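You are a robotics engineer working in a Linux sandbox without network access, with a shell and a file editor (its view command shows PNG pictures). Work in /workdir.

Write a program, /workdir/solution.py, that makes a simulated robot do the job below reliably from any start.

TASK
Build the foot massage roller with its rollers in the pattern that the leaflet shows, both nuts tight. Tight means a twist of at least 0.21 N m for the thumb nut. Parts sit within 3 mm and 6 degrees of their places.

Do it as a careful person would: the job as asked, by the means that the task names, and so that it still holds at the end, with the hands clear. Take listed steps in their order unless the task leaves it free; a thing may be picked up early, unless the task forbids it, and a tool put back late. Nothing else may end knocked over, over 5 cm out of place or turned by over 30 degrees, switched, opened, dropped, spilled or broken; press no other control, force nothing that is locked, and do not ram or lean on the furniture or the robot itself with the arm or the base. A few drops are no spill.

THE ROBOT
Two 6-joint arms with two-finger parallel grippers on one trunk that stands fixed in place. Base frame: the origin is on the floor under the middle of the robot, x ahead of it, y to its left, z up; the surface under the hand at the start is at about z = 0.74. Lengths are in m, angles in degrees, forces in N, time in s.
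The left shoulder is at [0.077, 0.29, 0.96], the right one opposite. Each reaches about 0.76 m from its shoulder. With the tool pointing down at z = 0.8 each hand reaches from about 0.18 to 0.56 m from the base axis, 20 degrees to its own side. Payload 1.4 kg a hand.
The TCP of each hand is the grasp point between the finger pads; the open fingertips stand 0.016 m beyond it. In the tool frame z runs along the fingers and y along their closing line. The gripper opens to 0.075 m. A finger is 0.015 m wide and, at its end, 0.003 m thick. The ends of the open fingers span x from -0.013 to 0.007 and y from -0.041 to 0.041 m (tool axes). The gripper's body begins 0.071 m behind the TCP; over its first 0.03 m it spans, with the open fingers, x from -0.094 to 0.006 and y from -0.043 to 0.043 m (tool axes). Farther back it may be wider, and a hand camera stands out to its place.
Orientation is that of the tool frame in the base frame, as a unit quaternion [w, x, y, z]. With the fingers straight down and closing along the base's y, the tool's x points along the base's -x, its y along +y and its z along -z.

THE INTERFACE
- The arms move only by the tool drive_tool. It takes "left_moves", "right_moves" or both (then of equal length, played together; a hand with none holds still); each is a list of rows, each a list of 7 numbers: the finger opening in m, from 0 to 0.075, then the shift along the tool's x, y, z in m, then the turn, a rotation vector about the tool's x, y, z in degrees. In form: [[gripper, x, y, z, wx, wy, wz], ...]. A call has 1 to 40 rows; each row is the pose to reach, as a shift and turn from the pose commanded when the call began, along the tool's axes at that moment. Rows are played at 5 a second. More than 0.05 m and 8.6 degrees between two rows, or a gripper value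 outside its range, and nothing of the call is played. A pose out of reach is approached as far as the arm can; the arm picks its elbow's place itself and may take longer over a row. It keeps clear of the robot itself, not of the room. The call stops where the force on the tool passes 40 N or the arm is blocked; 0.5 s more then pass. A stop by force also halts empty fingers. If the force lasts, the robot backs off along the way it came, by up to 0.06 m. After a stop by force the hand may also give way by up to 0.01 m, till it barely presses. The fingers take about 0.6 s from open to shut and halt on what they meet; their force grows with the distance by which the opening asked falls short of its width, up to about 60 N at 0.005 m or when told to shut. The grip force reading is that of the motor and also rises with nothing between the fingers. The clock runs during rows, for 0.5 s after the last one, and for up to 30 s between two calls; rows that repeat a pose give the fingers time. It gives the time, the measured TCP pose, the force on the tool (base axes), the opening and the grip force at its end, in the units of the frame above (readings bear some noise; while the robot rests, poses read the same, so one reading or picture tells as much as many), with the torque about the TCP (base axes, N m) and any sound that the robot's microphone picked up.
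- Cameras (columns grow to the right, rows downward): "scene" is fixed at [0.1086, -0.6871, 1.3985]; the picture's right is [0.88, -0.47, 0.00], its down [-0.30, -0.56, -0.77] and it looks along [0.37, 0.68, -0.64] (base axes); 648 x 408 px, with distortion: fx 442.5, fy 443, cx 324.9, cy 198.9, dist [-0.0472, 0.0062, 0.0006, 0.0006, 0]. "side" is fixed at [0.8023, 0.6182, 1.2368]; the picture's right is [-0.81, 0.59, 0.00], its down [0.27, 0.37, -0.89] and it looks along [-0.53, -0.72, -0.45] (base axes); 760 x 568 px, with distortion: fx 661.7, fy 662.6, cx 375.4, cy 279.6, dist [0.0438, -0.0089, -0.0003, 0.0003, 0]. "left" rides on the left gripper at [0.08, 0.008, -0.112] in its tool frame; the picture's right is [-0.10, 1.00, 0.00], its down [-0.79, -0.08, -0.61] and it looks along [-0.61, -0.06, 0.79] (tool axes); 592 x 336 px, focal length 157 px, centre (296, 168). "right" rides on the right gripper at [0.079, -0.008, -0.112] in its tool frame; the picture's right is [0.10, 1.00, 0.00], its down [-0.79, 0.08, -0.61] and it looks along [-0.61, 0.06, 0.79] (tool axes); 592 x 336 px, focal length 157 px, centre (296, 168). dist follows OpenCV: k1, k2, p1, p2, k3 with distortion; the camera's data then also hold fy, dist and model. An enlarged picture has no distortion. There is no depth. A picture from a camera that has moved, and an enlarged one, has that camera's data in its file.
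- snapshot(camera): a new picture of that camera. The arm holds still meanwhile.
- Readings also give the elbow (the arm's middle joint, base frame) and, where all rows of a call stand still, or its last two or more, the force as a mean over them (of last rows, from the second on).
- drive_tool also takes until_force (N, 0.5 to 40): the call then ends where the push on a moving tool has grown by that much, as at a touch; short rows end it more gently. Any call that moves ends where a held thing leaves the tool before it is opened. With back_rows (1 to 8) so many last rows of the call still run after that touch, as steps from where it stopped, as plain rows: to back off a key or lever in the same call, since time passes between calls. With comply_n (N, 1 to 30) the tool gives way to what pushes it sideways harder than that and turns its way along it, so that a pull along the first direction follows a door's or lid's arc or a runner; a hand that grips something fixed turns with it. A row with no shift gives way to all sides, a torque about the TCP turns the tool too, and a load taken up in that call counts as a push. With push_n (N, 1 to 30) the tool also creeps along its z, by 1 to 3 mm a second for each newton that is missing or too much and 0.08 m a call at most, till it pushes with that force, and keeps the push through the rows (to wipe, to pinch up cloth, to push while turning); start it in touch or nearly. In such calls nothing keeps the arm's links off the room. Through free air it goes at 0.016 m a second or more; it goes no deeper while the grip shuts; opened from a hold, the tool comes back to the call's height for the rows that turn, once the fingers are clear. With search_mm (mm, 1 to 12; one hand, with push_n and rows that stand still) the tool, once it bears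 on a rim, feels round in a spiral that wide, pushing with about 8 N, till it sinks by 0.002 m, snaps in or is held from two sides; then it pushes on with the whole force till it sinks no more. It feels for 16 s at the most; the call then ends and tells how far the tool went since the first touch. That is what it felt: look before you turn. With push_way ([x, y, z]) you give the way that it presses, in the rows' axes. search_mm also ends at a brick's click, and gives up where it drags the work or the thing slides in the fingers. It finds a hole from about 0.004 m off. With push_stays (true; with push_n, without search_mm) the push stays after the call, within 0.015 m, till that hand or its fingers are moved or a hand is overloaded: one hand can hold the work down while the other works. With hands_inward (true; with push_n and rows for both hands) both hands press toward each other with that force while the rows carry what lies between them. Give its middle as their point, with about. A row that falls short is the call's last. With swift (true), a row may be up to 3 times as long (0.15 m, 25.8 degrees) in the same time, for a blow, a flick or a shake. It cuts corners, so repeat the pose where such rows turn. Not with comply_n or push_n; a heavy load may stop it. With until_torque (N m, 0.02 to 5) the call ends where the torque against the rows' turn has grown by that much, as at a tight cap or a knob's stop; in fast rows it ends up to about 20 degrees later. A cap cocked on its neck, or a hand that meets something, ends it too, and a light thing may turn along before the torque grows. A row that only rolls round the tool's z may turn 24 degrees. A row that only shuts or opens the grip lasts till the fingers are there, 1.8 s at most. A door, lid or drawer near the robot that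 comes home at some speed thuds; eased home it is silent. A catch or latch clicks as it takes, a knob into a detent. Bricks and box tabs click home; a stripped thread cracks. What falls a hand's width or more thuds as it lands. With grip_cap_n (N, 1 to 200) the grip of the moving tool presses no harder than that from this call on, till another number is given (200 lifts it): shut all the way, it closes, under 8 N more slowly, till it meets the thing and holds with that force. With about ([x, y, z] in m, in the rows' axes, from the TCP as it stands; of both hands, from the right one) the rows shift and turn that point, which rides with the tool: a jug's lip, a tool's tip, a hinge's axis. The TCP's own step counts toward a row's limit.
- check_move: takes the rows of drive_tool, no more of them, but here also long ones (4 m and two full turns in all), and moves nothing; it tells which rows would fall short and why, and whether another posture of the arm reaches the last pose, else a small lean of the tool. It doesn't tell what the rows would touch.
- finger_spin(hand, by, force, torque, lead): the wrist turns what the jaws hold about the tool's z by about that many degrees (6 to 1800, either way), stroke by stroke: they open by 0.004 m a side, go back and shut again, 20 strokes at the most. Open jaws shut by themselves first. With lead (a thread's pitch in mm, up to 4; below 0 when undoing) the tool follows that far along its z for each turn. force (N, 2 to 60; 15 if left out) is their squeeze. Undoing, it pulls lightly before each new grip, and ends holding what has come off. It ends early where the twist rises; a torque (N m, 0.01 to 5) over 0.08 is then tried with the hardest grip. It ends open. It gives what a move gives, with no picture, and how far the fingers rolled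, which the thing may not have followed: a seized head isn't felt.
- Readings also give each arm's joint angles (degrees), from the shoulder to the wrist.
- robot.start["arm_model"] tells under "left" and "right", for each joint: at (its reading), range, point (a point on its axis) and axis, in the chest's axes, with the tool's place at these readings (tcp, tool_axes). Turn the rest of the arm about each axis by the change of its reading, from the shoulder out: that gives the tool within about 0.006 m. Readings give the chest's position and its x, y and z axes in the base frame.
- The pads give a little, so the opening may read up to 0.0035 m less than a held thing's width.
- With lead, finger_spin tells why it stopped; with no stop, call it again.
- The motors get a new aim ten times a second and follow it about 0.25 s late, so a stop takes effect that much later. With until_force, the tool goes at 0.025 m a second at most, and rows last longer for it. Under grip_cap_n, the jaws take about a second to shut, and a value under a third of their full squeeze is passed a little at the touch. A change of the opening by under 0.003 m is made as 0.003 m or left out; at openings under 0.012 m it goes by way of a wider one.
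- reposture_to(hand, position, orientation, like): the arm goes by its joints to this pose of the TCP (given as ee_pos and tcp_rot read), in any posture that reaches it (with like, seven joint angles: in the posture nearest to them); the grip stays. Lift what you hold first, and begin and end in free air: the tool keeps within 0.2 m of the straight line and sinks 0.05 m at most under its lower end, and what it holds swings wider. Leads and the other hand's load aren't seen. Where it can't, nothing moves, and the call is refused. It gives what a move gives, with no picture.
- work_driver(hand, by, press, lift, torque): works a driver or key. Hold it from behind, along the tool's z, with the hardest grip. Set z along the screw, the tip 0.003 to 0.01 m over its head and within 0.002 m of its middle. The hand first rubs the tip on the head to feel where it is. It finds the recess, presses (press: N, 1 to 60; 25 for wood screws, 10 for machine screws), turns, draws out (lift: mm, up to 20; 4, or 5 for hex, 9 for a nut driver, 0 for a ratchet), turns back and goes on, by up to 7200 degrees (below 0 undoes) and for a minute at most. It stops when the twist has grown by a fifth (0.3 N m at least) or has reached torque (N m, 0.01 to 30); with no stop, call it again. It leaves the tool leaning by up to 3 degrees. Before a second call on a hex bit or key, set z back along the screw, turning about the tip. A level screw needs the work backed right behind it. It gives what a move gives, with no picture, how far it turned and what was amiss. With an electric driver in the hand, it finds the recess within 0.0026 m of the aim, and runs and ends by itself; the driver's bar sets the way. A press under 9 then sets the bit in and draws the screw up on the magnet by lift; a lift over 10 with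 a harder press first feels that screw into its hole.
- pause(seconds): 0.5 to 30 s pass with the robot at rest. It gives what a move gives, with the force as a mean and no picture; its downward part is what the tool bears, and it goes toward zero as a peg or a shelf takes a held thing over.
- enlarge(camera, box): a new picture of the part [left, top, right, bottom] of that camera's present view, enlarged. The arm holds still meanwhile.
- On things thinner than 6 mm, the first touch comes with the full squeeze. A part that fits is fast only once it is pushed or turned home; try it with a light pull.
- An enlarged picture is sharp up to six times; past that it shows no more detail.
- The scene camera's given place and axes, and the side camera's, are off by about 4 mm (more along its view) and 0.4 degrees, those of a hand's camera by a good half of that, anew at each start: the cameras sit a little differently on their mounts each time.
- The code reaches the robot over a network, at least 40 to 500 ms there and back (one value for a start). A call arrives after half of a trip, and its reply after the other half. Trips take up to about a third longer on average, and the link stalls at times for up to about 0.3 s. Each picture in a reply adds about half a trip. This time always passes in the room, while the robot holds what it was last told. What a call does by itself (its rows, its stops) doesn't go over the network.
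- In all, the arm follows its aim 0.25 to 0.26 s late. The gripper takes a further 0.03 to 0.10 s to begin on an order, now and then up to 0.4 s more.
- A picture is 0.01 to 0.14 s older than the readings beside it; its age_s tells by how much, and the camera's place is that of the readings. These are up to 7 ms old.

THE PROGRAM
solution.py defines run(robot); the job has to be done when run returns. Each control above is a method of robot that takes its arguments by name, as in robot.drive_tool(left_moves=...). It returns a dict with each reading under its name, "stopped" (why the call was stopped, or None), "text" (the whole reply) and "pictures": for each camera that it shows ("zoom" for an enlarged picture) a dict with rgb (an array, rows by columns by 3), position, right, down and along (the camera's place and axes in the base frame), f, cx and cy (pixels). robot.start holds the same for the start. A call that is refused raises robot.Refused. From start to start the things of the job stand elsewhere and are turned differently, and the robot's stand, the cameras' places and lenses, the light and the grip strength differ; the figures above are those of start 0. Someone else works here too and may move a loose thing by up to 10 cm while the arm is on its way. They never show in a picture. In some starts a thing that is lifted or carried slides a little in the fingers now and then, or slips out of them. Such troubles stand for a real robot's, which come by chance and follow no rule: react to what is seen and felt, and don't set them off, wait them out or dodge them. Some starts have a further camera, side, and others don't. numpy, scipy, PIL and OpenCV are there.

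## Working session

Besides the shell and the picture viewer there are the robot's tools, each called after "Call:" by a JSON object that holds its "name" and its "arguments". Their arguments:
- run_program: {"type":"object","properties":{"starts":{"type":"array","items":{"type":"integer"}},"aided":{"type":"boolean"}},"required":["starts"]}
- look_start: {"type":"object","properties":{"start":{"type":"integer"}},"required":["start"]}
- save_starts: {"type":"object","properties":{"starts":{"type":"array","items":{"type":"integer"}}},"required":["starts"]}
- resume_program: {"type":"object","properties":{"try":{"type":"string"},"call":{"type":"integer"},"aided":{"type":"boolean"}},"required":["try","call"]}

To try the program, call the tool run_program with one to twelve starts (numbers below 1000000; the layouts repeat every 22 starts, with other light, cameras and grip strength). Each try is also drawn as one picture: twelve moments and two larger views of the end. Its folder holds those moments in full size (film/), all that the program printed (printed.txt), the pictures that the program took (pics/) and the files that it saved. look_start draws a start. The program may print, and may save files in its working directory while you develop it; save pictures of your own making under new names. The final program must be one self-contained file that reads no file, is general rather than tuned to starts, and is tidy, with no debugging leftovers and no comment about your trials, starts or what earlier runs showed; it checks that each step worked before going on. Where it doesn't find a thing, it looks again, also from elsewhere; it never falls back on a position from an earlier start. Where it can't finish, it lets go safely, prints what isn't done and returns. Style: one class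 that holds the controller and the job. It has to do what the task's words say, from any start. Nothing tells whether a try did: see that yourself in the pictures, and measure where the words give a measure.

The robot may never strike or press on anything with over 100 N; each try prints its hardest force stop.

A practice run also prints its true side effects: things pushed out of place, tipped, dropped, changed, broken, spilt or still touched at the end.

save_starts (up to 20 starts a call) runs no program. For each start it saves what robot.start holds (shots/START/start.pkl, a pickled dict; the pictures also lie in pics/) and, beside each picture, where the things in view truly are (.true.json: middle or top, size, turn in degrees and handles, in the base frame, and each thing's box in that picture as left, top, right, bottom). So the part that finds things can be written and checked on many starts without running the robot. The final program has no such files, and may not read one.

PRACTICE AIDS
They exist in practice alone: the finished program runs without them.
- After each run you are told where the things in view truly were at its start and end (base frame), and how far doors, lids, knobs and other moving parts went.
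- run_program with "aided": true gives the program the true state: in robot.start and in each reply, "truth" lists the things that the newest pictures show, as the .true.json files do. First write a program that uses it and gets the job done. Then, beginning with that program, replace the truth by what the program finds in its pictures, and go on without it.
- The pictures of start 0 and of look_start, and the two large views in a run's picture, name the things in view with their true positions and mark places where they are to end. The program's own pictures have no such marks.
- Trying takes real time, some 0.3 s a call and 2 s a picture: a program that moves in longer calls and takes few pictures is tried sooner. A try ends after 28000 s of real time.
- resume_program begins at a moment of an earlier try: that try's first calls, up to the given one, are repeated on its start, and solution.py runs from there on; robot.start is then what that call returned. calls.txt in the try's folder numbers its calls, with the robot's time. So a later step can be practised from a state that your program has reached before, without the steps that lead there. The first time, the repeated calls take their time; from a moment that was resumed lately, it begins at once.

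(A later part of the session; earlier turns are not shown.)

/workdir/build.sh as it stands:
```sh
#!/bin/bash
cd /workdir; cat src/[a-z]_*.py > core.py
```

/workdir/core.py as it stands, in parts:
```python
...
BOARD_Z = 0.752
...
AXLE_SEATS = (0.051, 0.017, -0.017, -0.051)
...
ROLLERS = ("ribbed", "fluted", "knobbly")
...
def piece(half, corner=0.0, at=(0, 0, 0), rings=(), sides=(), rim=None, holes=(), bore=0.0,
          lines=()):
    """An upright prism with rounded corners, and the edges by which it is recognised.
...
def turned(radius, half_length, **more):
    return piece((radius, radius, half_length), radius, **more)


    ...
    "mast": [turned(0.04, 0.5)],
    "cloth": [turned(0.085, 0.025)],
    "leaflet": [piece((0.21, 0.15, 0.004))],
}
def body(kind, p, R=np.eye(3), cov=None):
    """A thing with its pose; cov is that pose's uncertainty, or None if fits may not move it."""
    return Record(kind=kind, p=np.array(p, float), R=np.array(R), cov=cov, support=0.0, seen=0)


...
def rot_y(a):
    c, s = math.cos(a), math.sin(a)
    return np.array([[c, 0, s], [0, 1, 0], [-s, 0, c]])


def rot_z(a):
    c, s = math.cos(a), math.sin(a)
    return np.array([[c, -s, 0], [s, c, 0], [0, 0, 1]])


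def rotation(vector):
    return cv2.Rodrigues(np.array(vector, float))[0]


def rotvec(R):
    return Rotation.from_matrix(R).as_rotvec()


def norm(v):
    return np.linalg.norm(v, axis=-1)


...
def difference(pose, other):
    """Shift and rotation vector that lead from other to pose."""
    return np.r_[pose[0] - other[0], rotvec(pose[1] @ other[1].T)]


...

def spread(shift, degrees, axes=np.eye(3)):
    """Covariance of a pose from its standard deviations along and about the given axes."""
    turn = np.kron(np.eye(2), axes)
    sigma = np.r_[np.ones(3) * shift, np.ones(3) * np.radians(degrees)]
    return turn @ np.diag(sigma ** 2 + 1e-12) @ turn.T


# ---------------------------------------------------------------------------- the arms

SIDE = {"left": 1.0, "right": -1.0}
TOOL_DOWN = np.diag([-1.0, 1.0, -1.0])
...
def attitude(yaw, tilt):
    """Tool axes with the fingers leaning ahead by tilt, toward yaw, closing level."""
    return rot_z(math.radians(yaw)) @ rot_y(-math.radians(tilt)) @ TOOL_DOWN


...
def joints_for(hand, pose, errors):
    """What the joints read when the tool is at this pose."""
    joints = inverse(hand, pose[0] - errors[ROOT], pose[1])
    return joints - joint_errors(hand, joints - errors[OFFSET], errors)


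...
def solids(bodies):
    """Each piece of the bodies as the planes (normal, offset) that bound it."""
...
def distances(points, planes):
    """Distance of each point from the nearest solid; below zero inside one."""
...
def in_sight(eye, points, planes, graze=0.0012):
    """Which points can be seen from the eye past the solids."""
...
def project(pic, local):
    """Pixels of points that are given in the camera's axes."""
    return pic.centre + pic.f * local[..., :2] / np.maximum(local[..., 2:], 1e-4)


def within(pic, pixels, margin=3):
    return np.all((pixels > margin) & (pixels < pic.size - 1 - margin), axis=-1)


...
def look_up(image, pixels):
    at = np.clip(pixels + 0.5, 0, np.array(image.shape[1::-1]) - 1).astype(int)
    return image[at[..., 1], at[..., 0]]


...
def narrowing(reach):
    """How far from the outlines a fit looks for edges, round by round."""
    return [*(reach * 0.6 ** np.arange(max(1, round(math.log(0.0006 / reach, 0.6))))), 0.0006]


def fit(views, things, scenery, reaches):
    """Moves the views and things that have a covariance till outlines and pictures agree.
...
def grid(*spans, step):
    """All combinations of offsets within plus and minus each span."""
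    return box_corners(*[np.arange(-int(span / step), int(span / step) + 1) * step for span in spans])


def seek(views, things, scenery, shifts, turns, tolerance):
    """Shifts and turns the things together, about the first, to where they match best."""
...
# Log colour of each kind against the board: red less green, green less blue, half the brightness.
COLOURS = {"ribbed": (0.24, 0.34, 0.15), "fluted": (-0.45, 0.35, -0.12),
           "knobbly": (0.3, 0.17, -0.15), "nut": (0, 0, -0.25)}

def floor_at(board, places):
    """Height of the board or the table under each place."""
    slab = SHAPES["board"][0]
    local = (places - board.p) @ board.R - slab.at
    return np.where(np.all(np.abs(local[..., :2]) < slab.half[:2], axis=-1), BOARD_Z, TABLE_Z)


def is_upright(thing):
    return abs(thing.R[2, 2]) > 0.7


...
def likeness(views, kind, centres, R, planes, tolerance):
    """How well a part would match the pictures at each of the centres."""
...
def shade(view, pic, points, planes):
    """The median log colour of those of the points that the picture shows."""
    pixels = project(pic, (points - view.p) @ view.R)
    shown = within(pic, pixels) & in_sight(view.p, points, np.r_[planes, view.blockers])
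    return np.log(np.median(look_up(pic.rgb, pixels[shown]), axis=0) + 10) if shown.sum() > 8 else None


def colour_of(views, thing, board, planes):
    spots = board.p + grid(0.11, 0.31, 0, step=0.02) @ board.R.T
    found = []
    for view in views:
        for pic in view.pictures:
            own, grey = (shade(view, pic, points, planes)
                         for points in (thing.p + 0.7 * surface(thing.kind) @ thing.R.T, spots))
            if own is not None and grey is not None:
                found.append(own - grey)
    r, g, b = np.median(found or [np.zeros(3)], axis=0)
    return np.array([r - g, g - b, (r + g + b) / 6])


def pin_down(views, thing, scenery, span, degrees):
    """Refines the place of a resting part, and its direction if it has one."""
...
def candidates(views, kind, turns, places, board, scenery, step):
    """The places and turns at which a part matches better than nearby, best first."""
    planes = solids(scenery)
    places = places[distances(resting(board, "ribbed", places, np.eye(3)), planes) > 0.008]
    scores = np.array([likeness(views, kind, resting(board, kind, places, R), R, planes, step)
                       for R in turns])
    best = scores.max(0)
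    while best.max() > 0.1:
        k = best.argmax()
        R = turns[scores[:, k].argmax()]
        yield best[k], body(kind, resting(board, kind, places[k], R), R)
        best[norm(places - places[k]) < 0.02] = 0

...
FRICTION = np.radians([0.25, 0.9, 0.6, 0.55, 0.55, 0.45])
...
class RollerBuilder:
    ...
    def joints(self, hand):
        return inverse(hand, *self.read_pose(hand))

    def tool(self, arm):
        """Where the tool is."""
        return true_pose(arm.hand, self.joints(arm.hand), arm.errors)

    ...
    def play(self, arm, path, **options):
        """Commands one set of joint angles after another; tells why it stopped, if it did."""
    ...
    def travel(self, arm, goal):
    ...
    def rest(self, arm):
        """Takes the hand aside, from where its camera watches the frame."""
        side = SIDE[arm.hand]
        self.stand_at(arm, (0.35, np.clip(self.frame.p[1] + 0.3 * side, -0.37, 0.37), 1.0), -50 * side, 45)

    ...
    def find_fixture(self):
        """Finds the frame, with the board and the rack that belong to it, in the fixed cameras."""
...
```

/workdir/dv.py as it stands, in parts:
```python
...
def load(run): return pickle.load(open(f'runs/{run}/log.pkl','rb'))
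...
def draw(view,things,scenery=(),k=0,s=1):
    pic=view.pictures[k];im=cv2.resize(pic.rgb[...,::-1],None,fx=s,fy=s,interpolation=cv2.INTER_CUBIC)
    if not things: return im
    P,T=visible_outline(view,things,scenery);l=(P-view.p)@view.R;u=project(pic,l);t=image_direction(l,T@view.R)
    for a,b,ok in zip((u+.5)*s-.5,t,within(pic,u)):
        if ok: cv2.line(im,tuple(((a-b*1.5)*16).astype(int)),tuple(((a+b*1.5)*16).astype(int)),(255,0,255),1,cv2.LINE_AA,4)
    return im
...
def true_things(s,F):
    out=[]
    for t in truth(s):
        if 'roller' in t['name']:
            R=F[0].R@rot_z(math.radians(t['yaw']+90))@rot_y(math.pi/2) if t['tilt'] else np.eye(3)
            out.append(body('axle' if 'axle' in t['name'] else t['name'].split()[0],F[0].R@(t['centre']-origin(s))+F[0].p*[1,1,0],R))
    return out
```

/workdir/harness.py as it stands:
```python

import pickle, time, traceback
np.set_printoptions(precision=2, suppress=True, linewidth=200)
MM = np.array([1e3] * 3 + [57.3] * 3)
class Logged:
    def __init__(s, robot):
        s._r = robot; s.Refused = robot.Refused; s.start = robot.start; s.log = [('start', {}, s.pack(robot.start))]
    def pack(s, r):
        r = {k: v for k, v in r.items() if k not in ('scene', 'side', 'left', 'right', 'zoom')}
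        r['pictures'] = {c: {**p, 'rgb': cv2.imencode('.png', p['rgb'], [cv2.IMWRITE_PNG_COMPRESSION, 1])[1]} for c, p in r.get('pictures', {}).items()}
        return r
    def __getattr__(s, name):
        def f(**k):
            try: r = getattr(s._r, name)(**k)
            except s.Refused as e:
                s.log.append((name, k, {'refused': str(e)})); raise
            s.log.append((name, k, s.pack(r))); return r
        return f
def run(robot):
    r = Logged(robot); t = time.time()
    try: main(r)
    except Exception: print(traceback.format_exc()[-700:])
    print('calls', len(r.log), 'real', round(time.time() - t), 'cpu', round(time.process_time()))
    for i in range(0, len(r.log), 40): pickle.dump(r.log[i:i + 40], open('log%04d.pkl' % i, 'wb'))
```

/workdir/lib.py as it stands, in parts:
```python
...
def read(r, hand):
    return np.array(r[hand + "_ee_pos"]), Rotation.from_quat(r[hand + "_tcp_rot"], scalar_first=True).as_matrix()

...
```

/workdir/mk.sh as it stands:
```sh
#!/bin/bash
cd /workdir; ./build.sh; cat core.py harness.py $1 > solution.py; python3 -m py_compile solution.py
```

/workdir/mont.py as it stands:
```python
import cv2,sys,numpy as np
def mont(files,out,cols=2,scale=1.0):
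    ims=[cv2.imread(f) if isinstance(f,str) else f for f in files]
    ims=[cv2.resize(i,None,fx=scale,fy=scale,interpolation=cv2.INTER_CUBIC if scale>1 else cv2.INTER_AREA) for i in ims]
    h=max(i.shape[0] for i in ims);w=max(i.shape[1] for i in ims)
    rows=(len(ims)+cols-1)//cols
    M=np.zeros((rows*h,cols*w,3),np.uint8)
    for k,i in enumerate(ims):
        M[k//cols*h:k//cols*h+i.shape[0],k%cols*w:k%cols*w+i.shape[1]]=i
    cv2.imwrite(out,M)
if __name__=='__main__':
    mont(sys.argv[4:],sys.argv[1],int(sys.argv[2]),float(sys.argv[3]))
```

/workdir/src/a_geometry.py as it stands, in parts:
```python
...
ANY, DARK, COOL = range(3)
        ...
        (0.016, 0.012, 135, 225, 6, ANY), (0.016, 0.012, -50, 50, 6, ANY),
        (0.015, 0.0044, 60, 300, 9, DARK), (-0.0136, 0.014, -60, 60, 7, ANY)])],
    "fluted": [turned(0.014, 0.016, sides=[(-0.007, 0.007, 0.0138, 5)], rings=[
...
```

View /workdir/tmp/m0.png

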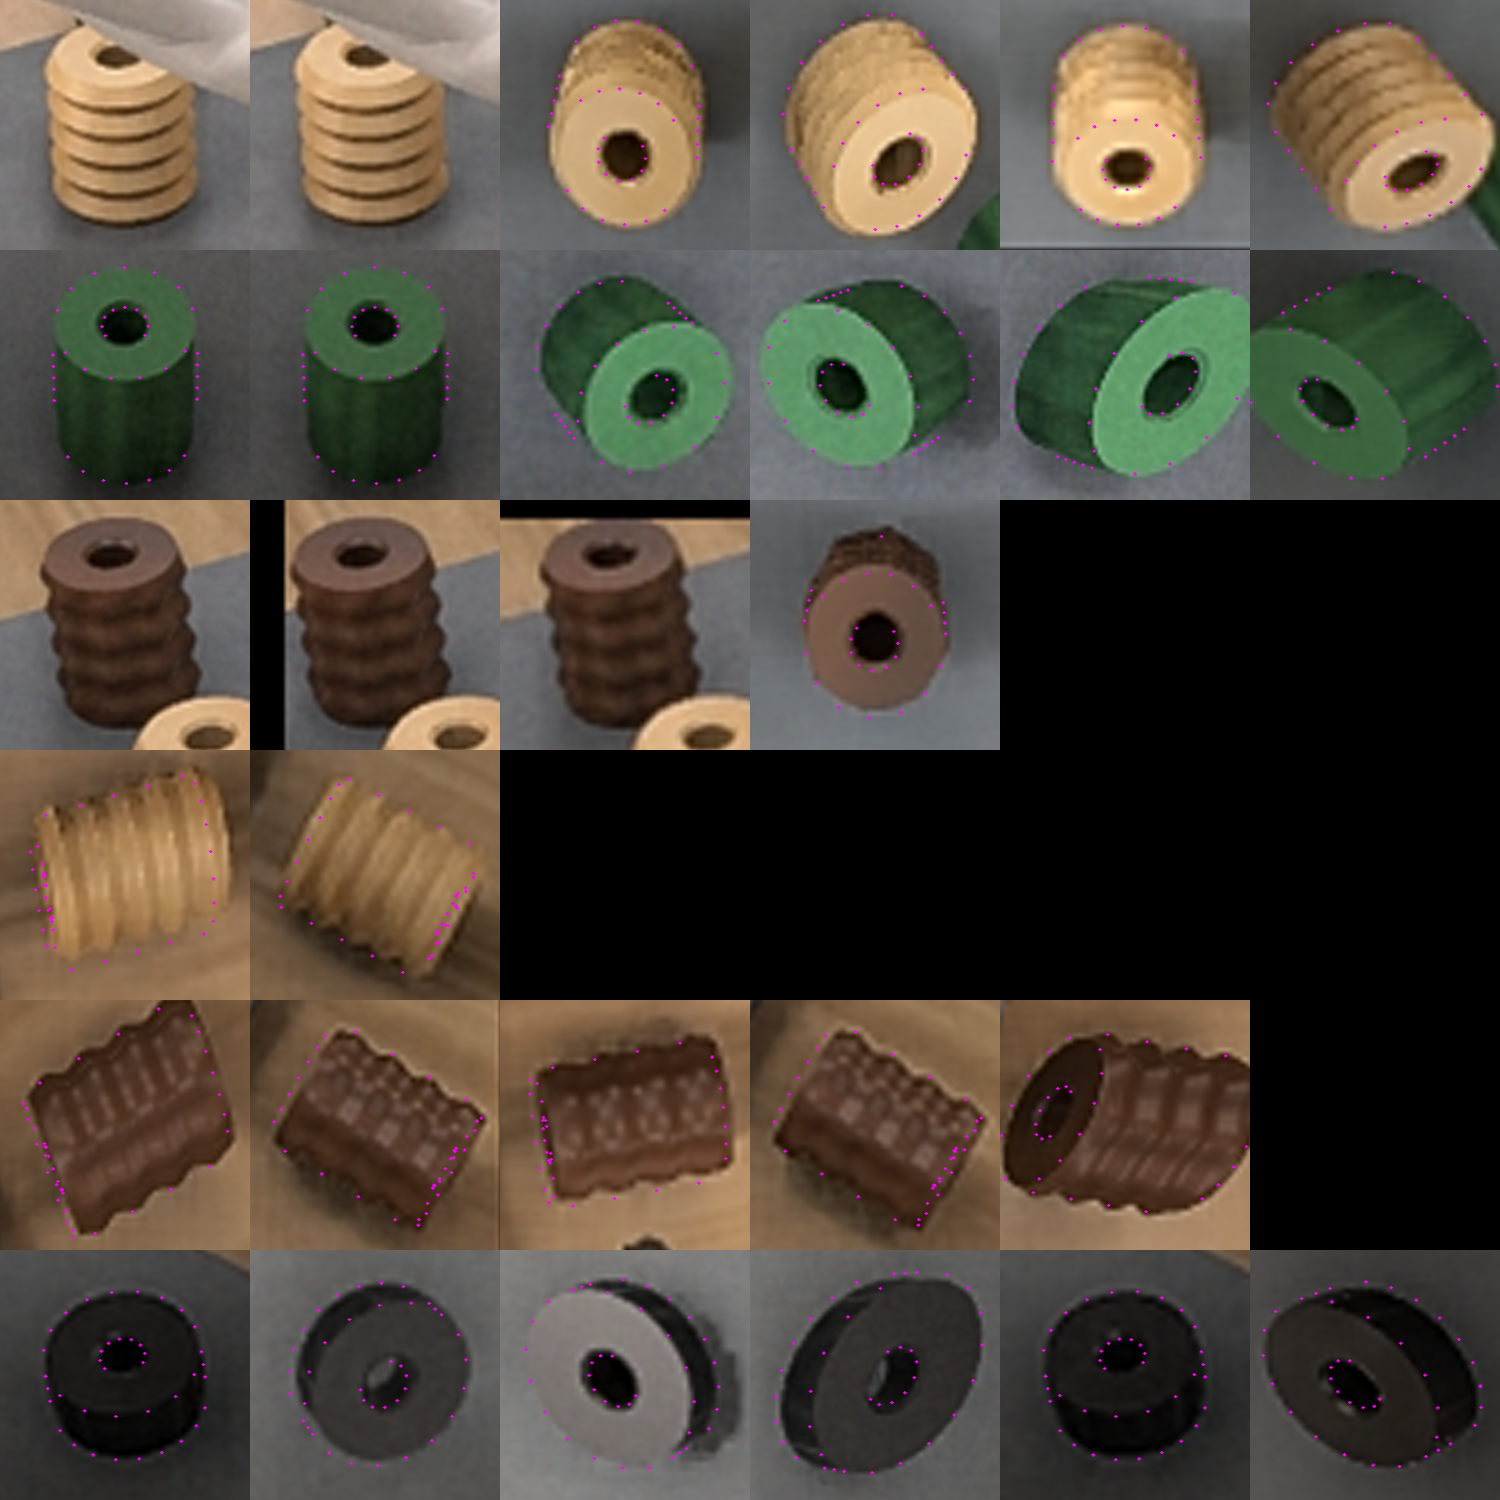

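```bash
cd /workdir && python3 - <<'E'
s=open('src/a_geometry.py').read()
s=s.replace('''(-0.0136, 0.014, -60, 60, 7, ANY)])],''','''(-0.0136, 0.014, -60, 60, 7, ANY),
        *[(rib, 0.014, -45, 45, 4, ANY) for rib in (-0.0068, -0.0004, 0.006)]])],''')
open('src/a_geometry.py','w').write(s)
E
./build.sh; cat > tmp/t4.py <<'E'
from dv import *
ims=[]
for s in (0,21):
    V,F,U=pickle.load(open(f'tmp/V{s}.pkl','rb'))
    ims+=[draw(V[i],[]) for i in (7,14)]
mont(ims,'tmp/m0.png',2,1.5)
E
./py tmp/t4.py
```

```text
(no output)
```

View /workdir/tmp/m0.png

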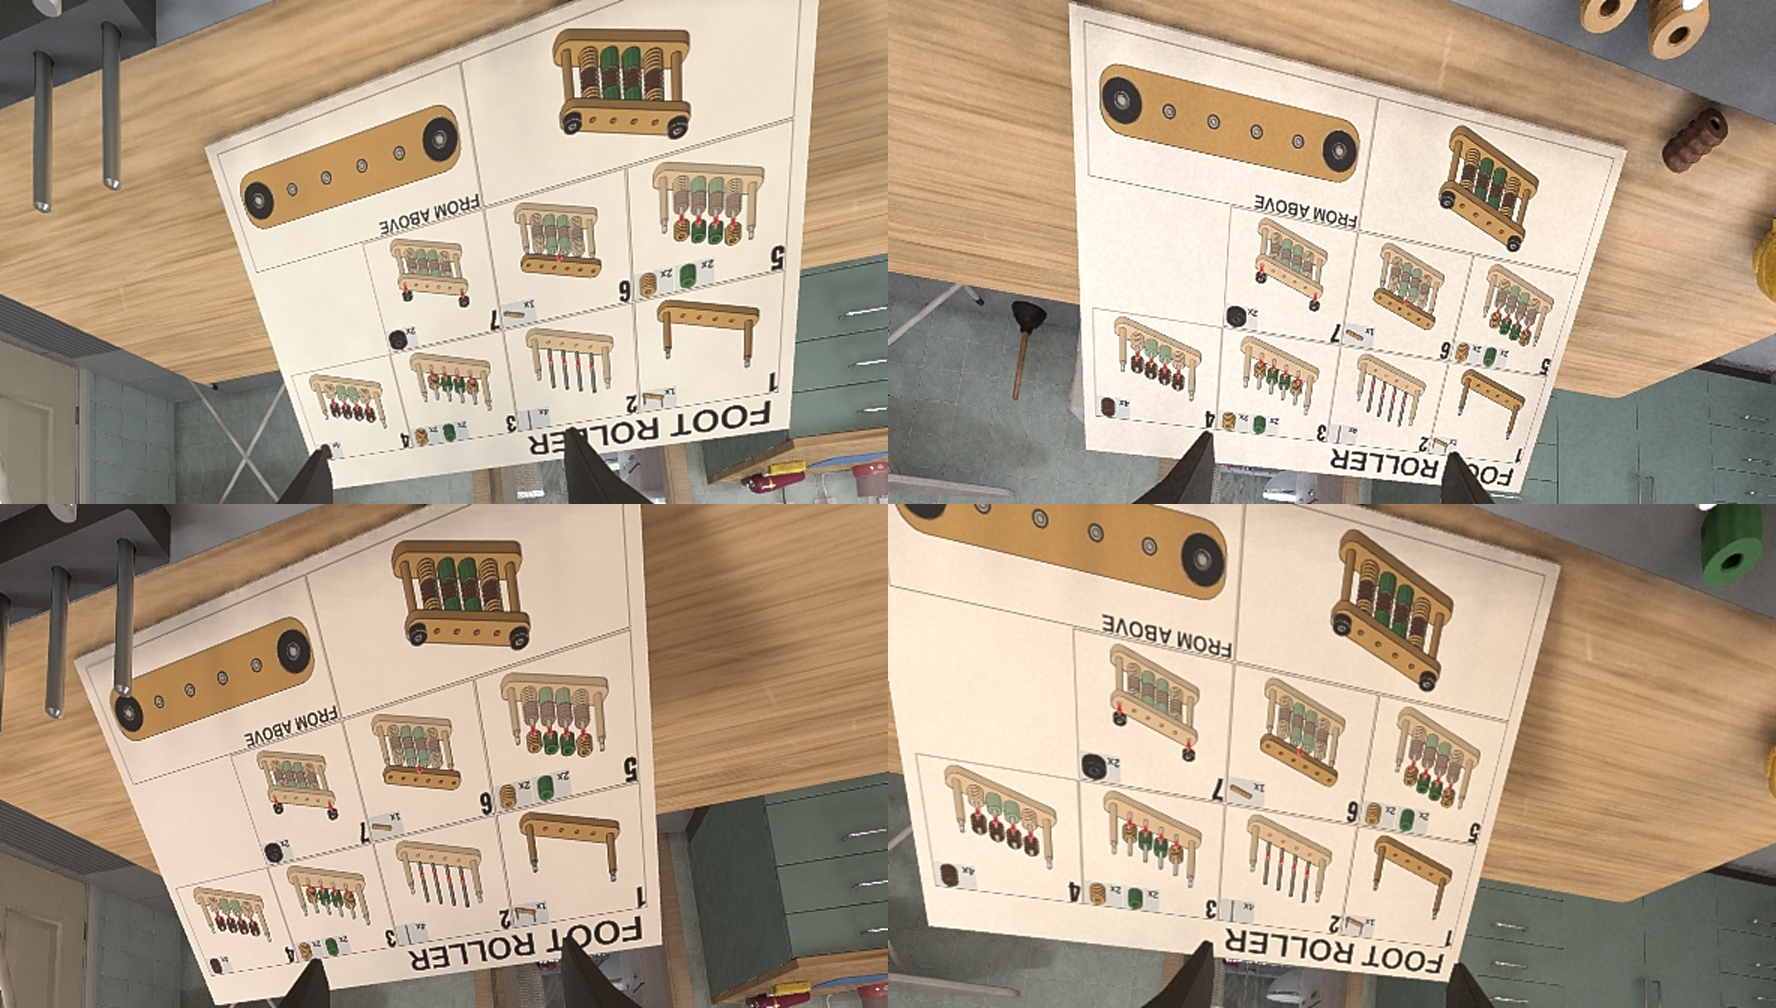

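```bash
cd /workdir && cat > tmp/t4.py <<'E'
from dv import *
from scipy.optimize import least_squares
D={0:[(7,-1,0,205,147),(7,-1,1,335,487),(7,1,1,790,429),(14,-1,0,1069,3),(14,1,0,1627,150),(14,-1,1,1086,450),(14,1,1,1520,490)],
21:[(7,-1,0,74,662),(7,-1,1,216,1004),(7,1,1,662,945),(14,1,0,1560,565),(14,-1,1,928,926),(14,1,1,1452,982)]}
ims=[]
for s in D:
    V,F,U=pickle.load(open(f'tmp/V{s}.pkl','rb'))
    def pt(x,a,b): return x[:3]+(rot_z(x[3])@rot_y(-x[4])@np.array([b*x[6],a*x[5]/2,0*a])).T
    def res(x): return np.concatenate([project(V[i].pictures[0],(pt(x,a,b)-V[i].p)@V[i].R)-np.array([u%888,v%504])/1.5 for i,a,b,u,v in D[s]])
    r=least_squares(res,[.6,0,.74,0,1,.42,.3]);np.set_printoptions(precision=4);print(r.x[:3]-F[0].p*[1,1,0],np.degrees(r.x[3:5]),r.x[5:],r.fun.std())
    for i in (7,14):
        a,b=np.meshgrid(np.linspace(1,0,630),np.linspace(.36,0,324))
        u=project(V[i].pictures[0],(pt(r.x,a.ravel(),b.ravel())-V[i].p)@V[i].R).reshape(324,630,2).astype(np.float32)
        ims.append(cv2.remap(V[i].pictures[0].rgb[...,::-1],u,None,cv2.INTER_CUBIC))
mont(ims,'tmp/m0.png',2)
E
./py tmp/t4.py
```

```text
[0.1957 0.0314 0.7246] [ 2.7641 58.263 ] [0.4473 0.3223] 1.7320353838080227
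[ 0.1536 -0.0761  0.7304] [ 2.9281 60.001 ] [0.4381 0.3132] 0.619325206539132
```

View /workdir/tmp/m0.png

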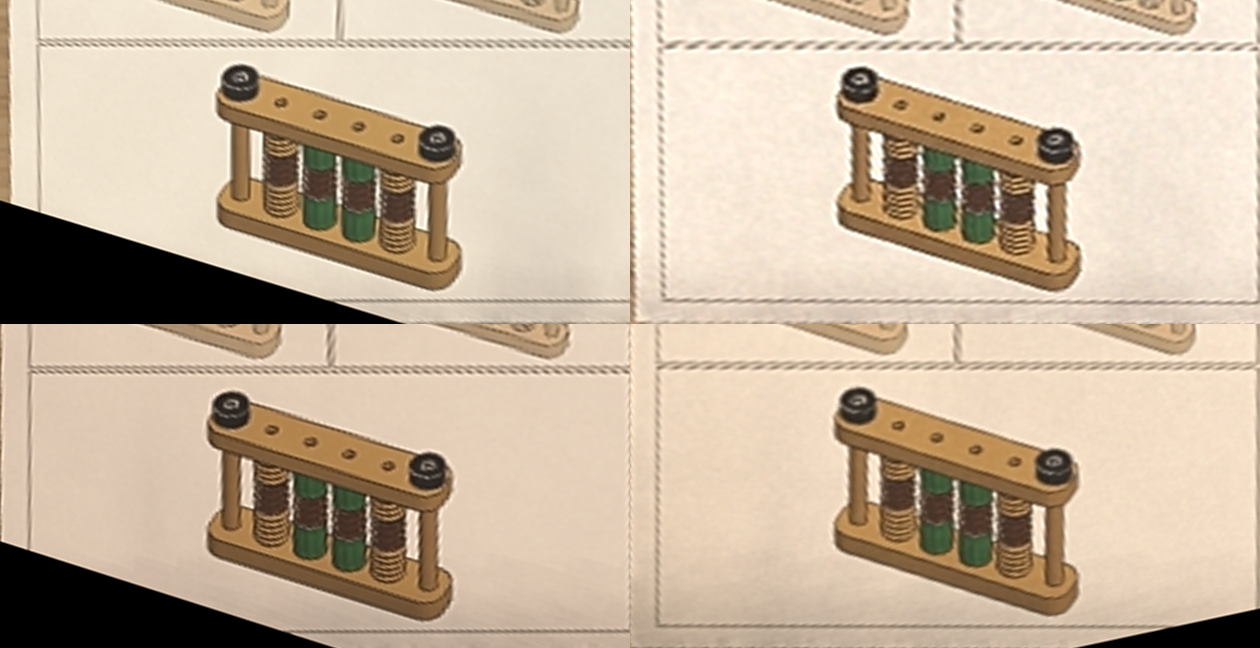

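```bash
cd /workdir && cat > x2.py <<'E'

class B(RollerBuilder):
    def glide(self, arm, pose, speed=0.05, learn=True):
        start = self.tool(arm); here = self.joints(arm.hand)
        way = difference(pose, start)
        n = 1 + int(max(norm(way[:3]) / (0.2 * speed), norm(way[3:]) / 0.1))
        path = np.array([joints_for(arm.hand, (start[0] + s * way[:3], rotation(s * way[3:]) @ start[1]), arm.errors) for s in np.minimum(np.arange(1, n + 2) / n, 1)])
        lead = np.clip((path - here) / 0.0015, -1, 1)
        self.play(arm, path + arm.lag[0] * (1 - lead) / 2 + arm.lag[1] * (1 + lead) / 2)
        arm.aim = path[-1]
        now = self.joints(arm.hand)
        for k, s in enumerate((-1, 1)):
            went = s * lead[-1] >= 1
            arm.lag[k, went] += 0.6 * (arm.aim - now)[went]
    def err(self, arm, pose): return (difference(self.tool(arm), pose) * MM)
def main(robot):
    b = B(robot); b.find_fixture()
    for arm in b.arms.values(): b.rest(arm)
    arm = b.arms['right']; arm.lag = np.outer([-.8, .8], FRICTION)
    rng = np.random.default_rng(0); E = []
    for k in range(10):
        p = np.array([.42, -.12, .97]) + rng.uniform(-.07, .07, 3) * [1, 1, .1]; R = attitude(rng.uniform(15, 45), rng.uniform(30, 45))
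        b.travel(arm, joints_for('right', (p + .05 * Z, R), arm.errors)); e = []
        for i in range(4): b.glide(arm, (p, R)); e.append(b.err(arm, (p, R)))
        p = p + rng.uniform(-.002, .002, 3) * [1, 1, 0]
        for i in range(3): b.glide(arm, (p, R)); e.append(b.err(arm, (p, R)))
        for i in range(3): p = p - .005 * Z; b.glide(arm, (p, R), .015); e.append(b.err(arm, (p, R)))
        E.append(e)
        if k % 3 == 0: print(np.degrees(arm.lag).ravel())
    print(np.sqrt(np.mean(np.array(E)[1:] ** 2, 0)))
E
./mk.sh x2.py
```

```text
(no output)
```

Call:
{"name": "run_program", "arguments": {"starts": [0,5], "aided": true}}

```text
start 0: the program ran to its end; ended at 156 s after 114 calls; force stops 0; side effects: none; picture: runs/010_start0/film.png
truly, at the start (base frame, m): roller axle middle [0.53, -0.22, 0.814], turned -90.0 degrees; roller axle middle [0.53, -0.268, 0.814], turned -90.0 degrees; roller axle middle [0.53, -0.316, 0.814], turned -90.0 degrees; roller axle middle [0.53, -0.364, 0.814], turned -90.0 degrees; ribbed roller middle [0.478, 0.2, 0.768], turned 120.0 degrees; fluted roller middle [0.299, 0.296, 0.754], turned -176.0 degrees; fluted roller middle [0.333, -0.257, 0.768], turned 62.0 degrees; ribbed roller middle [0.522, 0.054, 0.768], turned -93.0 degrees; knobbly roller middle [0.344, 0.223, 0.768], turned -3.0 degrees; knobbly roller middle [0.392, 0.073, 0.768], turned 34.0 degrees; knobbly roller middle [0.386, -0.361, 0.768], turned 177.0 degrees; knobbly roller middle [0.591, 0.201, 0.754], turned -93.0 degrees; ribbed roller middle [0.34, 0.158, 0.768], turned -90.0 degrees; fluted roller middle [0.503, 0.247, 0.768], turned -5.0 degrees; fluted roller middle [0.45, -0.236, 0.768], turned -90.0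 degrees; ribbed roller middle [0.522, 0.102, 0.768], turned -12.0 degrees
truly, at the end (base frame, m): roller axle middle [0.53, -0.22, 0.814], turned -90.0 degrees; roller axle middle [0.53, -0.268, 0.814], turned -90.0 degrees; roller axle middle [0.53, -0.316, 0.814], turned -90.0 degrees; roller axle middle [0.53, -0.364, 0.814], turned -90.0 degrees; ribbed roller middle [0.478, 0.2, 0.768], turned 120.0 degrees; fluted roller middle [0.299, 0.296, 0.754], turned -176.0 degrees; fluted roller middle [0.333, -0.257, 0.768], turned 62.0 degrees; ribbed roller middle [0.522, 0.054, 0.768], turned -93.0 degrees; knobbly roller middle [0.344, 0.223, 0.768], turned -3.0 degrees; knobbly roller middle [0.392, 0.073, 0.768], turned 34.0 degrees; knobbly roller middle [0.386, -0.361, 0.768], turned 177.0 degrees; knobbly roller middle [0.591, 0.201, 0.754], turned -93.0 degrees; ribbed roller middle [0.34, 0.158, 0.768], turned -90.0 degrees; fluted roller middle [0.503, 0.247, 0.768], turned -5.0 degrees; fluted roller middle [0.45, -0.236, 0.768], turned -90.0 degrees; ribbed roller middle [0.522, 0.102, 0.768], turned -12.0 degrees
[-0.2  -0.77 -0.64 -0.81 -0.45 -0.15  0.19  0.63  0.59  0.52  0.39  0.37]
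[-0.18 -0.81 -0.64 -0.91 -0.24 -0.2   0.21  0.55  0.82  0.23  0.61  0.36]
[-0.04 -0.64 -0.57 -0.91 -0.17 -0.33  0.22  0.5   0.75  0.23  0.39  0.27]
[-0.12 -0.73 -0.34 -0.82 -0.46 -0.24  0.25  0.4   0.91 -0.14  0.41  0.41]
[[0.43 0.89 1.54 0.22 0.26 0.33]
 [0.73 1.05 1.44 0.3  0.24 0.18]
 [0.62 0.57 1.63 0.16 0.25 0.09]
 [0.55 0.46 0.93 0.14 0.18 0.11]
 [0.97 0.71 0.97 0.18 0.15 0.13]
 [0.71 0.52 1.06 0.16 0.14 0.12]
 [0.58 0.55 0.86 0.15 0.19 0.1 ]
 [0.77 0.47 1.33 0.06 0.21 0.14]
 [0.51 0.41 1.01 0.13 0.15 0.15]
 [0.49 0.5  0.77 0.12 0.14 0.09]]
calls 115 real 104 cpu 2

start 5: the program ran to its end; ended at 151 s after 114 calls; force stops 0; side effects: none; picture: runs/010_start5/film.png
truly, at the start (base frame, m): roller axle middle [0.48, -0.27, 0.814], turned -90.0 degrees; roller axle middle [0.48, -0.318, 0.814], turned -90.0 degrees; roller axle middle [0.48, -0.366, 0.814], turned -90.0 degrees; roller axle middle [0.48, -0.414, 0.814], turned -90.0 degrees; ribbed roller middle [0.443, 0.021, 0.768], turned -115.0 degrees; fluted roller middle [0.343, 0.24, 0.754], turned 1.0 degrees; fluted roller middle [0.353, -0.318, 0.768], turned -101.0 degrees; ribbed roller middle [0.27, 0.025, 0.768], turned 2.0 degrees; knobbly roller middle [0.326, 0.044, 0.768], turned -168.0 degrees; knobbly roller middle [0.222, 0.183, 0.754], turned 90.0 degrees; knobbly roller middle [0.4, -0.41, 0.768], turned -90.0 degrees; knobbly roller middle [0.442, 0.193, 0.768], turned 115.0 degrees; ribbed roller middle [0.323, 0.136, 0.768], turned 49.0 degrees; fluted roller middle [0.265, 0.082, 0.768], turned 14.0 degrees; fluted roller middle [0.407, -0.32, 0.768], turned 134.0 degrees; ribbed roller middle [0.438, 0.08, 0.768], turned -4.0 degrees
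truly, at the end (base frame, m): roller axle middle [0.48, -0.27, 0.814], turned -90.0 degrees; roller axle middle [0.48, -0.318, 0.814], turned -90.0 degrees; roller axle middle [0.48, -0.366, 0.814], turned -90.0 degrees; roller axle middle [0.48, -0.414, 0.814], turned -90.0 degrees; ribbed roller middle [0.443, 0.021, 0.768], turned -115.0 degrees; fluted roller middle [0.343, 0.24, 0.754], turned 1.0 degrees; fluted roller middle [0.353, -0.318, 0.768], turned -101.0 degrees; ribbed roller middle [0.27, 0.025, 0.768], turned 2.0 degrees; knobbly roller middle [0.326, 0.044, 0.768], turned -168.0 degrees; knobbly roller middle [0.222, 0.183, 0.754], turned 90.0 degrees; knobbly roller middle [0.4, -0.41, 0.768], turned -90.0 degrees; knobbly roller middle [0.442, 0.193, 0.768], turned 115.0 degrees; ribbed roller middle [0.323, 0.136, 0.768], turned 49.0 degrees; fluted roller middle [0.265, 0.082, 0.768], turned 14.0 degrees; fluted roller middle [0.407, -0.32, 0.768], turned 134.0 degrees; ribbed roller middle [0.438, 0.08, 0.768], turned -4.0 degrees
[-0.06 -0.76 -0.63 -0.49 -0.27 -0.21  0.2   0.64  0.48  0.48  0.48  0.29]
[-0.23 -0.78 -0.66 -0.47 -0.23 -0.37 -0.03  0.68  0.48  0.32  0.45  0.3 ]
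[-0.3  -0.57 -0.66 -0.9  -0.23 -0.23  0.17  0.31  0.78  0.58  0.45  0.07]
[-0.22 -0.7  -0.71 -0.56 -0.16 -0.4   0.17  0.58  0.38  0.42  0.63  0.31]
[[0.52 1.01 1.37 0.13 0.17 0.21]
 [0.61 0.44 0.8  0.12 0.11 0.1 ]
 [0.67 0.52 0.99 0.09 0.14 0.14]
 [0.75 0.55 0.82 0.1  0.2  0.13]
 [0.55 0.86 1.12 0.15 0.11 0.11]
 [0.91 0.73 0.96 0.13 0.15 0.12]
 [0.51 0.39 0.48 0.12 0.11 0.09]
 [0.49 0.54 1.11 0.11 0.16 0.12]
 [0.38 0.46 1.12 0.13 0.23 0.09]
 [0.37 0.46 0.96 0.16 0.15 0.11]]
calls 115 real 102 cpu 2
```

```bash
cd /workdir && python3 - <<'E'
s=open('src/a_geometry.py').read()
a=s.index("def spread(");b=s.index("\n\n# ---------------------------------------------------------------------------- the arms")
s=s[:a]+'''def spread(shift, degrees, axes=np.eye(3), lever=np.zeros(3)):
    """Covariance of a pose from its standard deviations along and about the given axes.

    lever leads to the pose from the point about which it may turn.
    """
    effect = np.block([[axes, np.cross(axes.T, lever).T], [0 * axes, axes]])
    sigma = np.r_[np.ones(3) * shift, np.ones(3) * np.radians(degrees)]
    return effect @ np.diag(sigma ** 2 + 1e-12) @ effect.T
'''+s[b:]
s=s.replace('''    "cloth": [turned(0.085, 0.025)],
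    "leaflet": [piece((0.21, 0.15, 0.004))],''','''    "cloth": [turned(0.026, 0.022)],
    "leaflet": [piece((0.1485, 0.21, 0.0005), 0.001, (0.1485, 0, 0), rim=ANY)],''')
open('src/a_geometry.py','w').write(s)

s=open('src/c_finding.py').read()
s=s.replace('''COLOURS = {"ribbed": (0.24, 0.34, 0.15), "fluted": (-0.45, 0.35, -0.12),
           "knobbly": (0.3, 0.17, -0.15), "nut": (0, 0, -0.25)}''','''COLOURS = {"ribbed": (0.22, 0.38, 0.05), "fluted": (-0.38, 0.36, -0.2),
           "knobbly": (0.33, 0.23, -0.3), "nut": (0, 0, -0.3)}''')
s=s.replace("< slab.half[:2], axis","< slab.half[:2] + 0.002, axis")
s=s.replace('''    r, g, b = np.median(found or [np.zeros(3)], axis=0)
    return np.array([r - g, g - b, (r + g + b) / 6])
''','''    return np.median(found or [np.zeros(3)], axis=0)


def kind_by_colour(colour, kinds=COLOURS):
    r, g, b = colour
    return min(kinds, key=lambda kind: norm(np.array([r - g, g - b, (r + g + b) / 6]) - COLOURS[kind]))
''')
s=s.replace('''        yield best[k], body(''','''        yield body(''')
s+='''

def find_parts(views, wanted, board, scenery, middle, spans):
    """Those of the wanted kinds (one entry a part) that rest within the spans about the middle."""
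    wanted, found = list(wanted), []
    lying = [rot_z(a) @ rot_y(math.pi / 2) for a in np.radians(range(0, 180, 10))]
    searches = ((("rail",), [rot_z(a) for a in np.radians(range(0, 180, 10))], 0.014),
                (ROLLERS, [np.eye(3)], 0.006), (("nut",), [np.eye(3)], 0.006),
                (ROLLERS, lying[::3], 0.006), (("axle",), lying, 0.008), (("nut",), lying[::3], 0.006))
    for kinds, turns, step in searches:
        missing = sum(kind in kinds for kind in wanted)
        if not missing:
            continue
        around, rated = scenery + found, []
        planes = solids(around)
        for thing in itertools.islice(candidates(views, kinds[0], turns, middle + grid(*spans, 0, step=step),
                                                 board, around, step), missing + 5):
            if thing.kind in COLOURS:
                thing.kind = kind_by_colour(colour_of(views, thing, board, planes))
            if thing.kind in kinds:
                pin_down(views, thing, around, step + 0.003, 135 / len(turns))
                score = likeness(views, thing.kind, thing.p[None], thing.R, planes, 0.001)[0]
                rated.append(((score + thing.support) / 2, thing))
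        for score, thing in sorted(rated, key=lambda entry: -entry[0]):
            if score > 0.5 and thing.kind in wanted and distances(thing.p[None], solids(found))[0] > 0.009:
                wanted.remove(thing.kind)
                found.append(thing)
    return found


def find_cloth(views, board):
    """Stumps that cover what is bright yellow on the table."""
    places = board.p + grid(0.3, 0.66, 0, step=0.03)
    votes = np.zeros(len(places))
    for view in views:
        for pic in view.pictures:
            pixels = project(pic, (places - view.p) @ view.R)
            r, g, b = np.log(look_up(cv2.blur(pic.rgb, (5, 5)), pixels) + 10.0).T
            shown = within(pic, pixels) & in_sight(view.p, places, view.blockers)
            votes += shown * np.where((g - b > 0.75) & (r > g), 1, -2)
    return [body("cloth", p + 0.01 * Z) for p in places[(votes > 0) & (floor_at(board, places) < BOARD_Z)]]


def find_leaflet(view, board):
    """The leaflet that leans behind the board, or None."""
    leaflet = body("leaflet", board.p + board.R @ [0.22, 0, -0.01], board.R @ rot_y(-math.radians(60)))
    for span, step, degrees in ((0.16, 0.012, 24), (0.016, 0.004, 4)):
        seek([view], [leaflet], [], grid(0.7 * span, span, 0, step=step),
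             [rot_z(a) for a in np.radians(np.linspace(-degrees, degrees, 13))], step)
    leaflet.cov = spread(0.006, 1.5)
    fit([view], [leaflet], [], narrowing(0.005))
    leaflet.cov = None
    return leaflet if leaflet.seen > 60 and leaflet.support > 0.6 else None


def drawn_rollers(leaflet):
    """Where the leaflet's picture of the finished thing shows each roller, by layer and axle."""
    return np.array([[leaflet.p + leaflet.R @ [0.0396 + 0.0094 * layer - 0.004 * k, 0.1193 - 0.0129 * k, 0]
                      for k in range(len(AXLE_SEATS))] for layer in range(3)])


def read_pattern(view, leaflet):
    """The kinds of roller in the leaflet, by layer and axle, or None if they aren't all in view."""
    patch = grid(0.001, 0.002, 0, step=0.0005) @ leaflet.R.T
    spots = drawn_rollers(leaflet)
    paper, *shades = (shade(view, view.pictures[-1], spot + patch, solids([]))
                      for spot in (spots[0, 0] + 0.03 * leaflet.R[:, 1], *spots.reshape(-1, 3)))
    if any(colour is None for colour in (paper, *shades)):
        return None
    kinds = [kind_by_colour(colour - paper + 0.65, ROLLERS) for colour in shades]
    return np.reshape(kinds, spots.shape[:2]).tolist()
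'''
open('src/c_finding.py','w').write(s)
E
./build.sh; cat > tmp/t3.py <<'E'
from dv import *
import core
ims=[]
for s in map(int,sys.argv[1:]):
    V,F,U=pickle.load(open(f'tmp/V{s}.pkl','rb'));sc=F+U
    T=true_things(s,F);TP=np.array([t.p for t in T])
    for i in (7,14):
        l=find_leaflet(V[i],F[1]);print(l and (l.p-F[1].p,np.degrees(rotvec(l.R)),l.seen,l.support,[''.join(k[0] for k in r) for r in read_pattern(V[i],l)]))
    cl=find_cloth(V,F[1]);print(len(cl),np.mean([c.p for c in cl],0)-F[0].p)
    t=time.time()
    for c in find_parts(V,[*ROLLERS*4,'nut','nut','rail'],F[1],sc+[l]+cl,F[1].p,(.23,.44)):
        k=norm(TP-c.p).argmin()
        print(c.kind,is_upright(c),round(likeness(V,c.kind,c.p[None],c.R,solids(sc),.001)[0],2),c.seen,round(c.support,2),c.p-F[0].p,(T[k].kind==c.kind,is_upright(T[k])==is_upright(c),((TP[k]-c.p)*1e3)[:2]) if norm(TP[k]-c.p)<.025 else '')
    print(time.time()-t)
E
./py tmp/t3.py 0 21
```

```text
(array([ 0.18,  0.03, -0.01]), array([  1.62, -59.94,   2.41]), 142, np.float64(0.6690140845070423), ['rffr', 'kkkk', 'rffr'])
(array([ 0.18,  0.03, -0.  ]), array([  0.21, -59.43,   2.05]), 164, np.float64(0.7804878048780488), ['rffr', 'kkkk', 'rffr'])
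22 [ 0.16  0.52 -0.01]
rail True 0.89 1183 0.93 [-0.11 -0.01 -0.01] 
fluted True 0.8 321 0.96 [-0.   -0.17 -0.  ] (True, np.True_, array([0.11, 0.12]))
fluted True 0.75 188 0.94 [ 0.05  0.32 -0.  ] (True, np.True_, array([-0.59, -0.82]))
fluted True 0.74 270 0.95 [-0.12 -0.19 -0.  ] (True, np.True_, array([0.37, 0.03]))
knobbly True 0.79 168 0.89 [-0.06 -0.29 -0.  ] (True, np.True_, array([0.31, 0.47]))
knobbly True 0.72 243 0.93 [-0.06  0.14 -0.  ] (True, np.True_, array([-0.  , -0.44]))
knobbly True 0.65 44 0.93 [-0.11  0.29 -0.  ] (True, np.True_, array([ 1.26, -0.64]))
ribbed True 0.65 281 0.89 [ 0.03  0.27 -0.  ] (True, np.True_, array([-0.5 , -0.75]))
ribbed True 0.6 391 0.87 [ 0.07  0.12 -0.  ] (True, np.True_, array([-0.51, -0.1 ]))
ribbed True 0.61 325 0.82 [ 0.07  0.17 -0.  ] (True, np.True_, array([-0.69, -0.21]))
ribbed True 0.62 214 0.79 [-0.11  0.23 -0.  ] (True, np.True_, array([ 0.  , -0.69]))
nut True 0.73 330 0.86 [-0.06 -0.17 -0.01] 
nut True 0.68 94 0.8 [-0.12 -0.28 -0.01] 
knobbly False 0.68 202 0.83 [ 0.14  0.27 -0.02] (True, np.True_, array([-0.96, -1.11]))
38.31595277786255
(array([ 0.14, -0.07, -0.01]), array([  1.25, -60.04,   2.73]), 146, np.float64(0.7534246575342466), ['rffr', 'kkkk', 'rffr'])
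(array([ 0.17, -0.06, -0.01]), array([  1.44, -59.87,   2.58]), 143, np.float64(0.6013986013986014), ['rfrr', 'rrrr', 'rrrr'])
22 [ 0.14  0.5  -0.01]
rail True 0.91 1526 0.98 [-0.11  0.01 -0.01] 
fluted True 0.81 260 0.95 [-0.02 -0.3  -0.  ] (True, np.True_, array([0.41, 0.46]))
fluted True 0.79 377 0.97 [ 0.   0.2 -0. ] (True, np.True_, array([-0.11, -0.46]))
knobbly True 0.8 238 0.95 [-0.15  0.14 -0.  ] (True, np.True_, array([ 0.52, -0.37]))
knobbly True 0.8 220 0.95 [-0.15  0.21 -0.  ] (True, np.True_, array([ 0.55, -0.53]))
knobbly True 0.76 383 0.96 [-0.06 -0.17 -0.  ] (True, np.True_, array([0.42, 0.1 ]))
fluted True 0.75 318 0.95 [ 0.08  0.21 -0.  ] (True, np.True_, array([-0.46, -0.38]))
fluted True 0.71 262 0.94 [ 0.04 -0.26 -0.  ] (True, np.True_, array([0.16, 0.31]))
ribbed True 0.66 396 0.86 [ 0.01  0.29 -0.  ] (True, np.True_, array([-0.15, -0.77]))
ribbed True 0.64 234 0.85 [ 0.09  0.31 -0.  ] (True, np.True_, array([-0.4 , -0.77]))
ribbed True 0.61 411 0.82 [-0.08  0.18 -0.  ] (True, np.True_, array([ 0.25, -0.38]))
nut True 0.72 145 0.93 [-0.13 -0.3  -0.01] 
nut True 0.74 285 0.84 [-0.12 -0.2  -0.01] 
48.92366623878479
```

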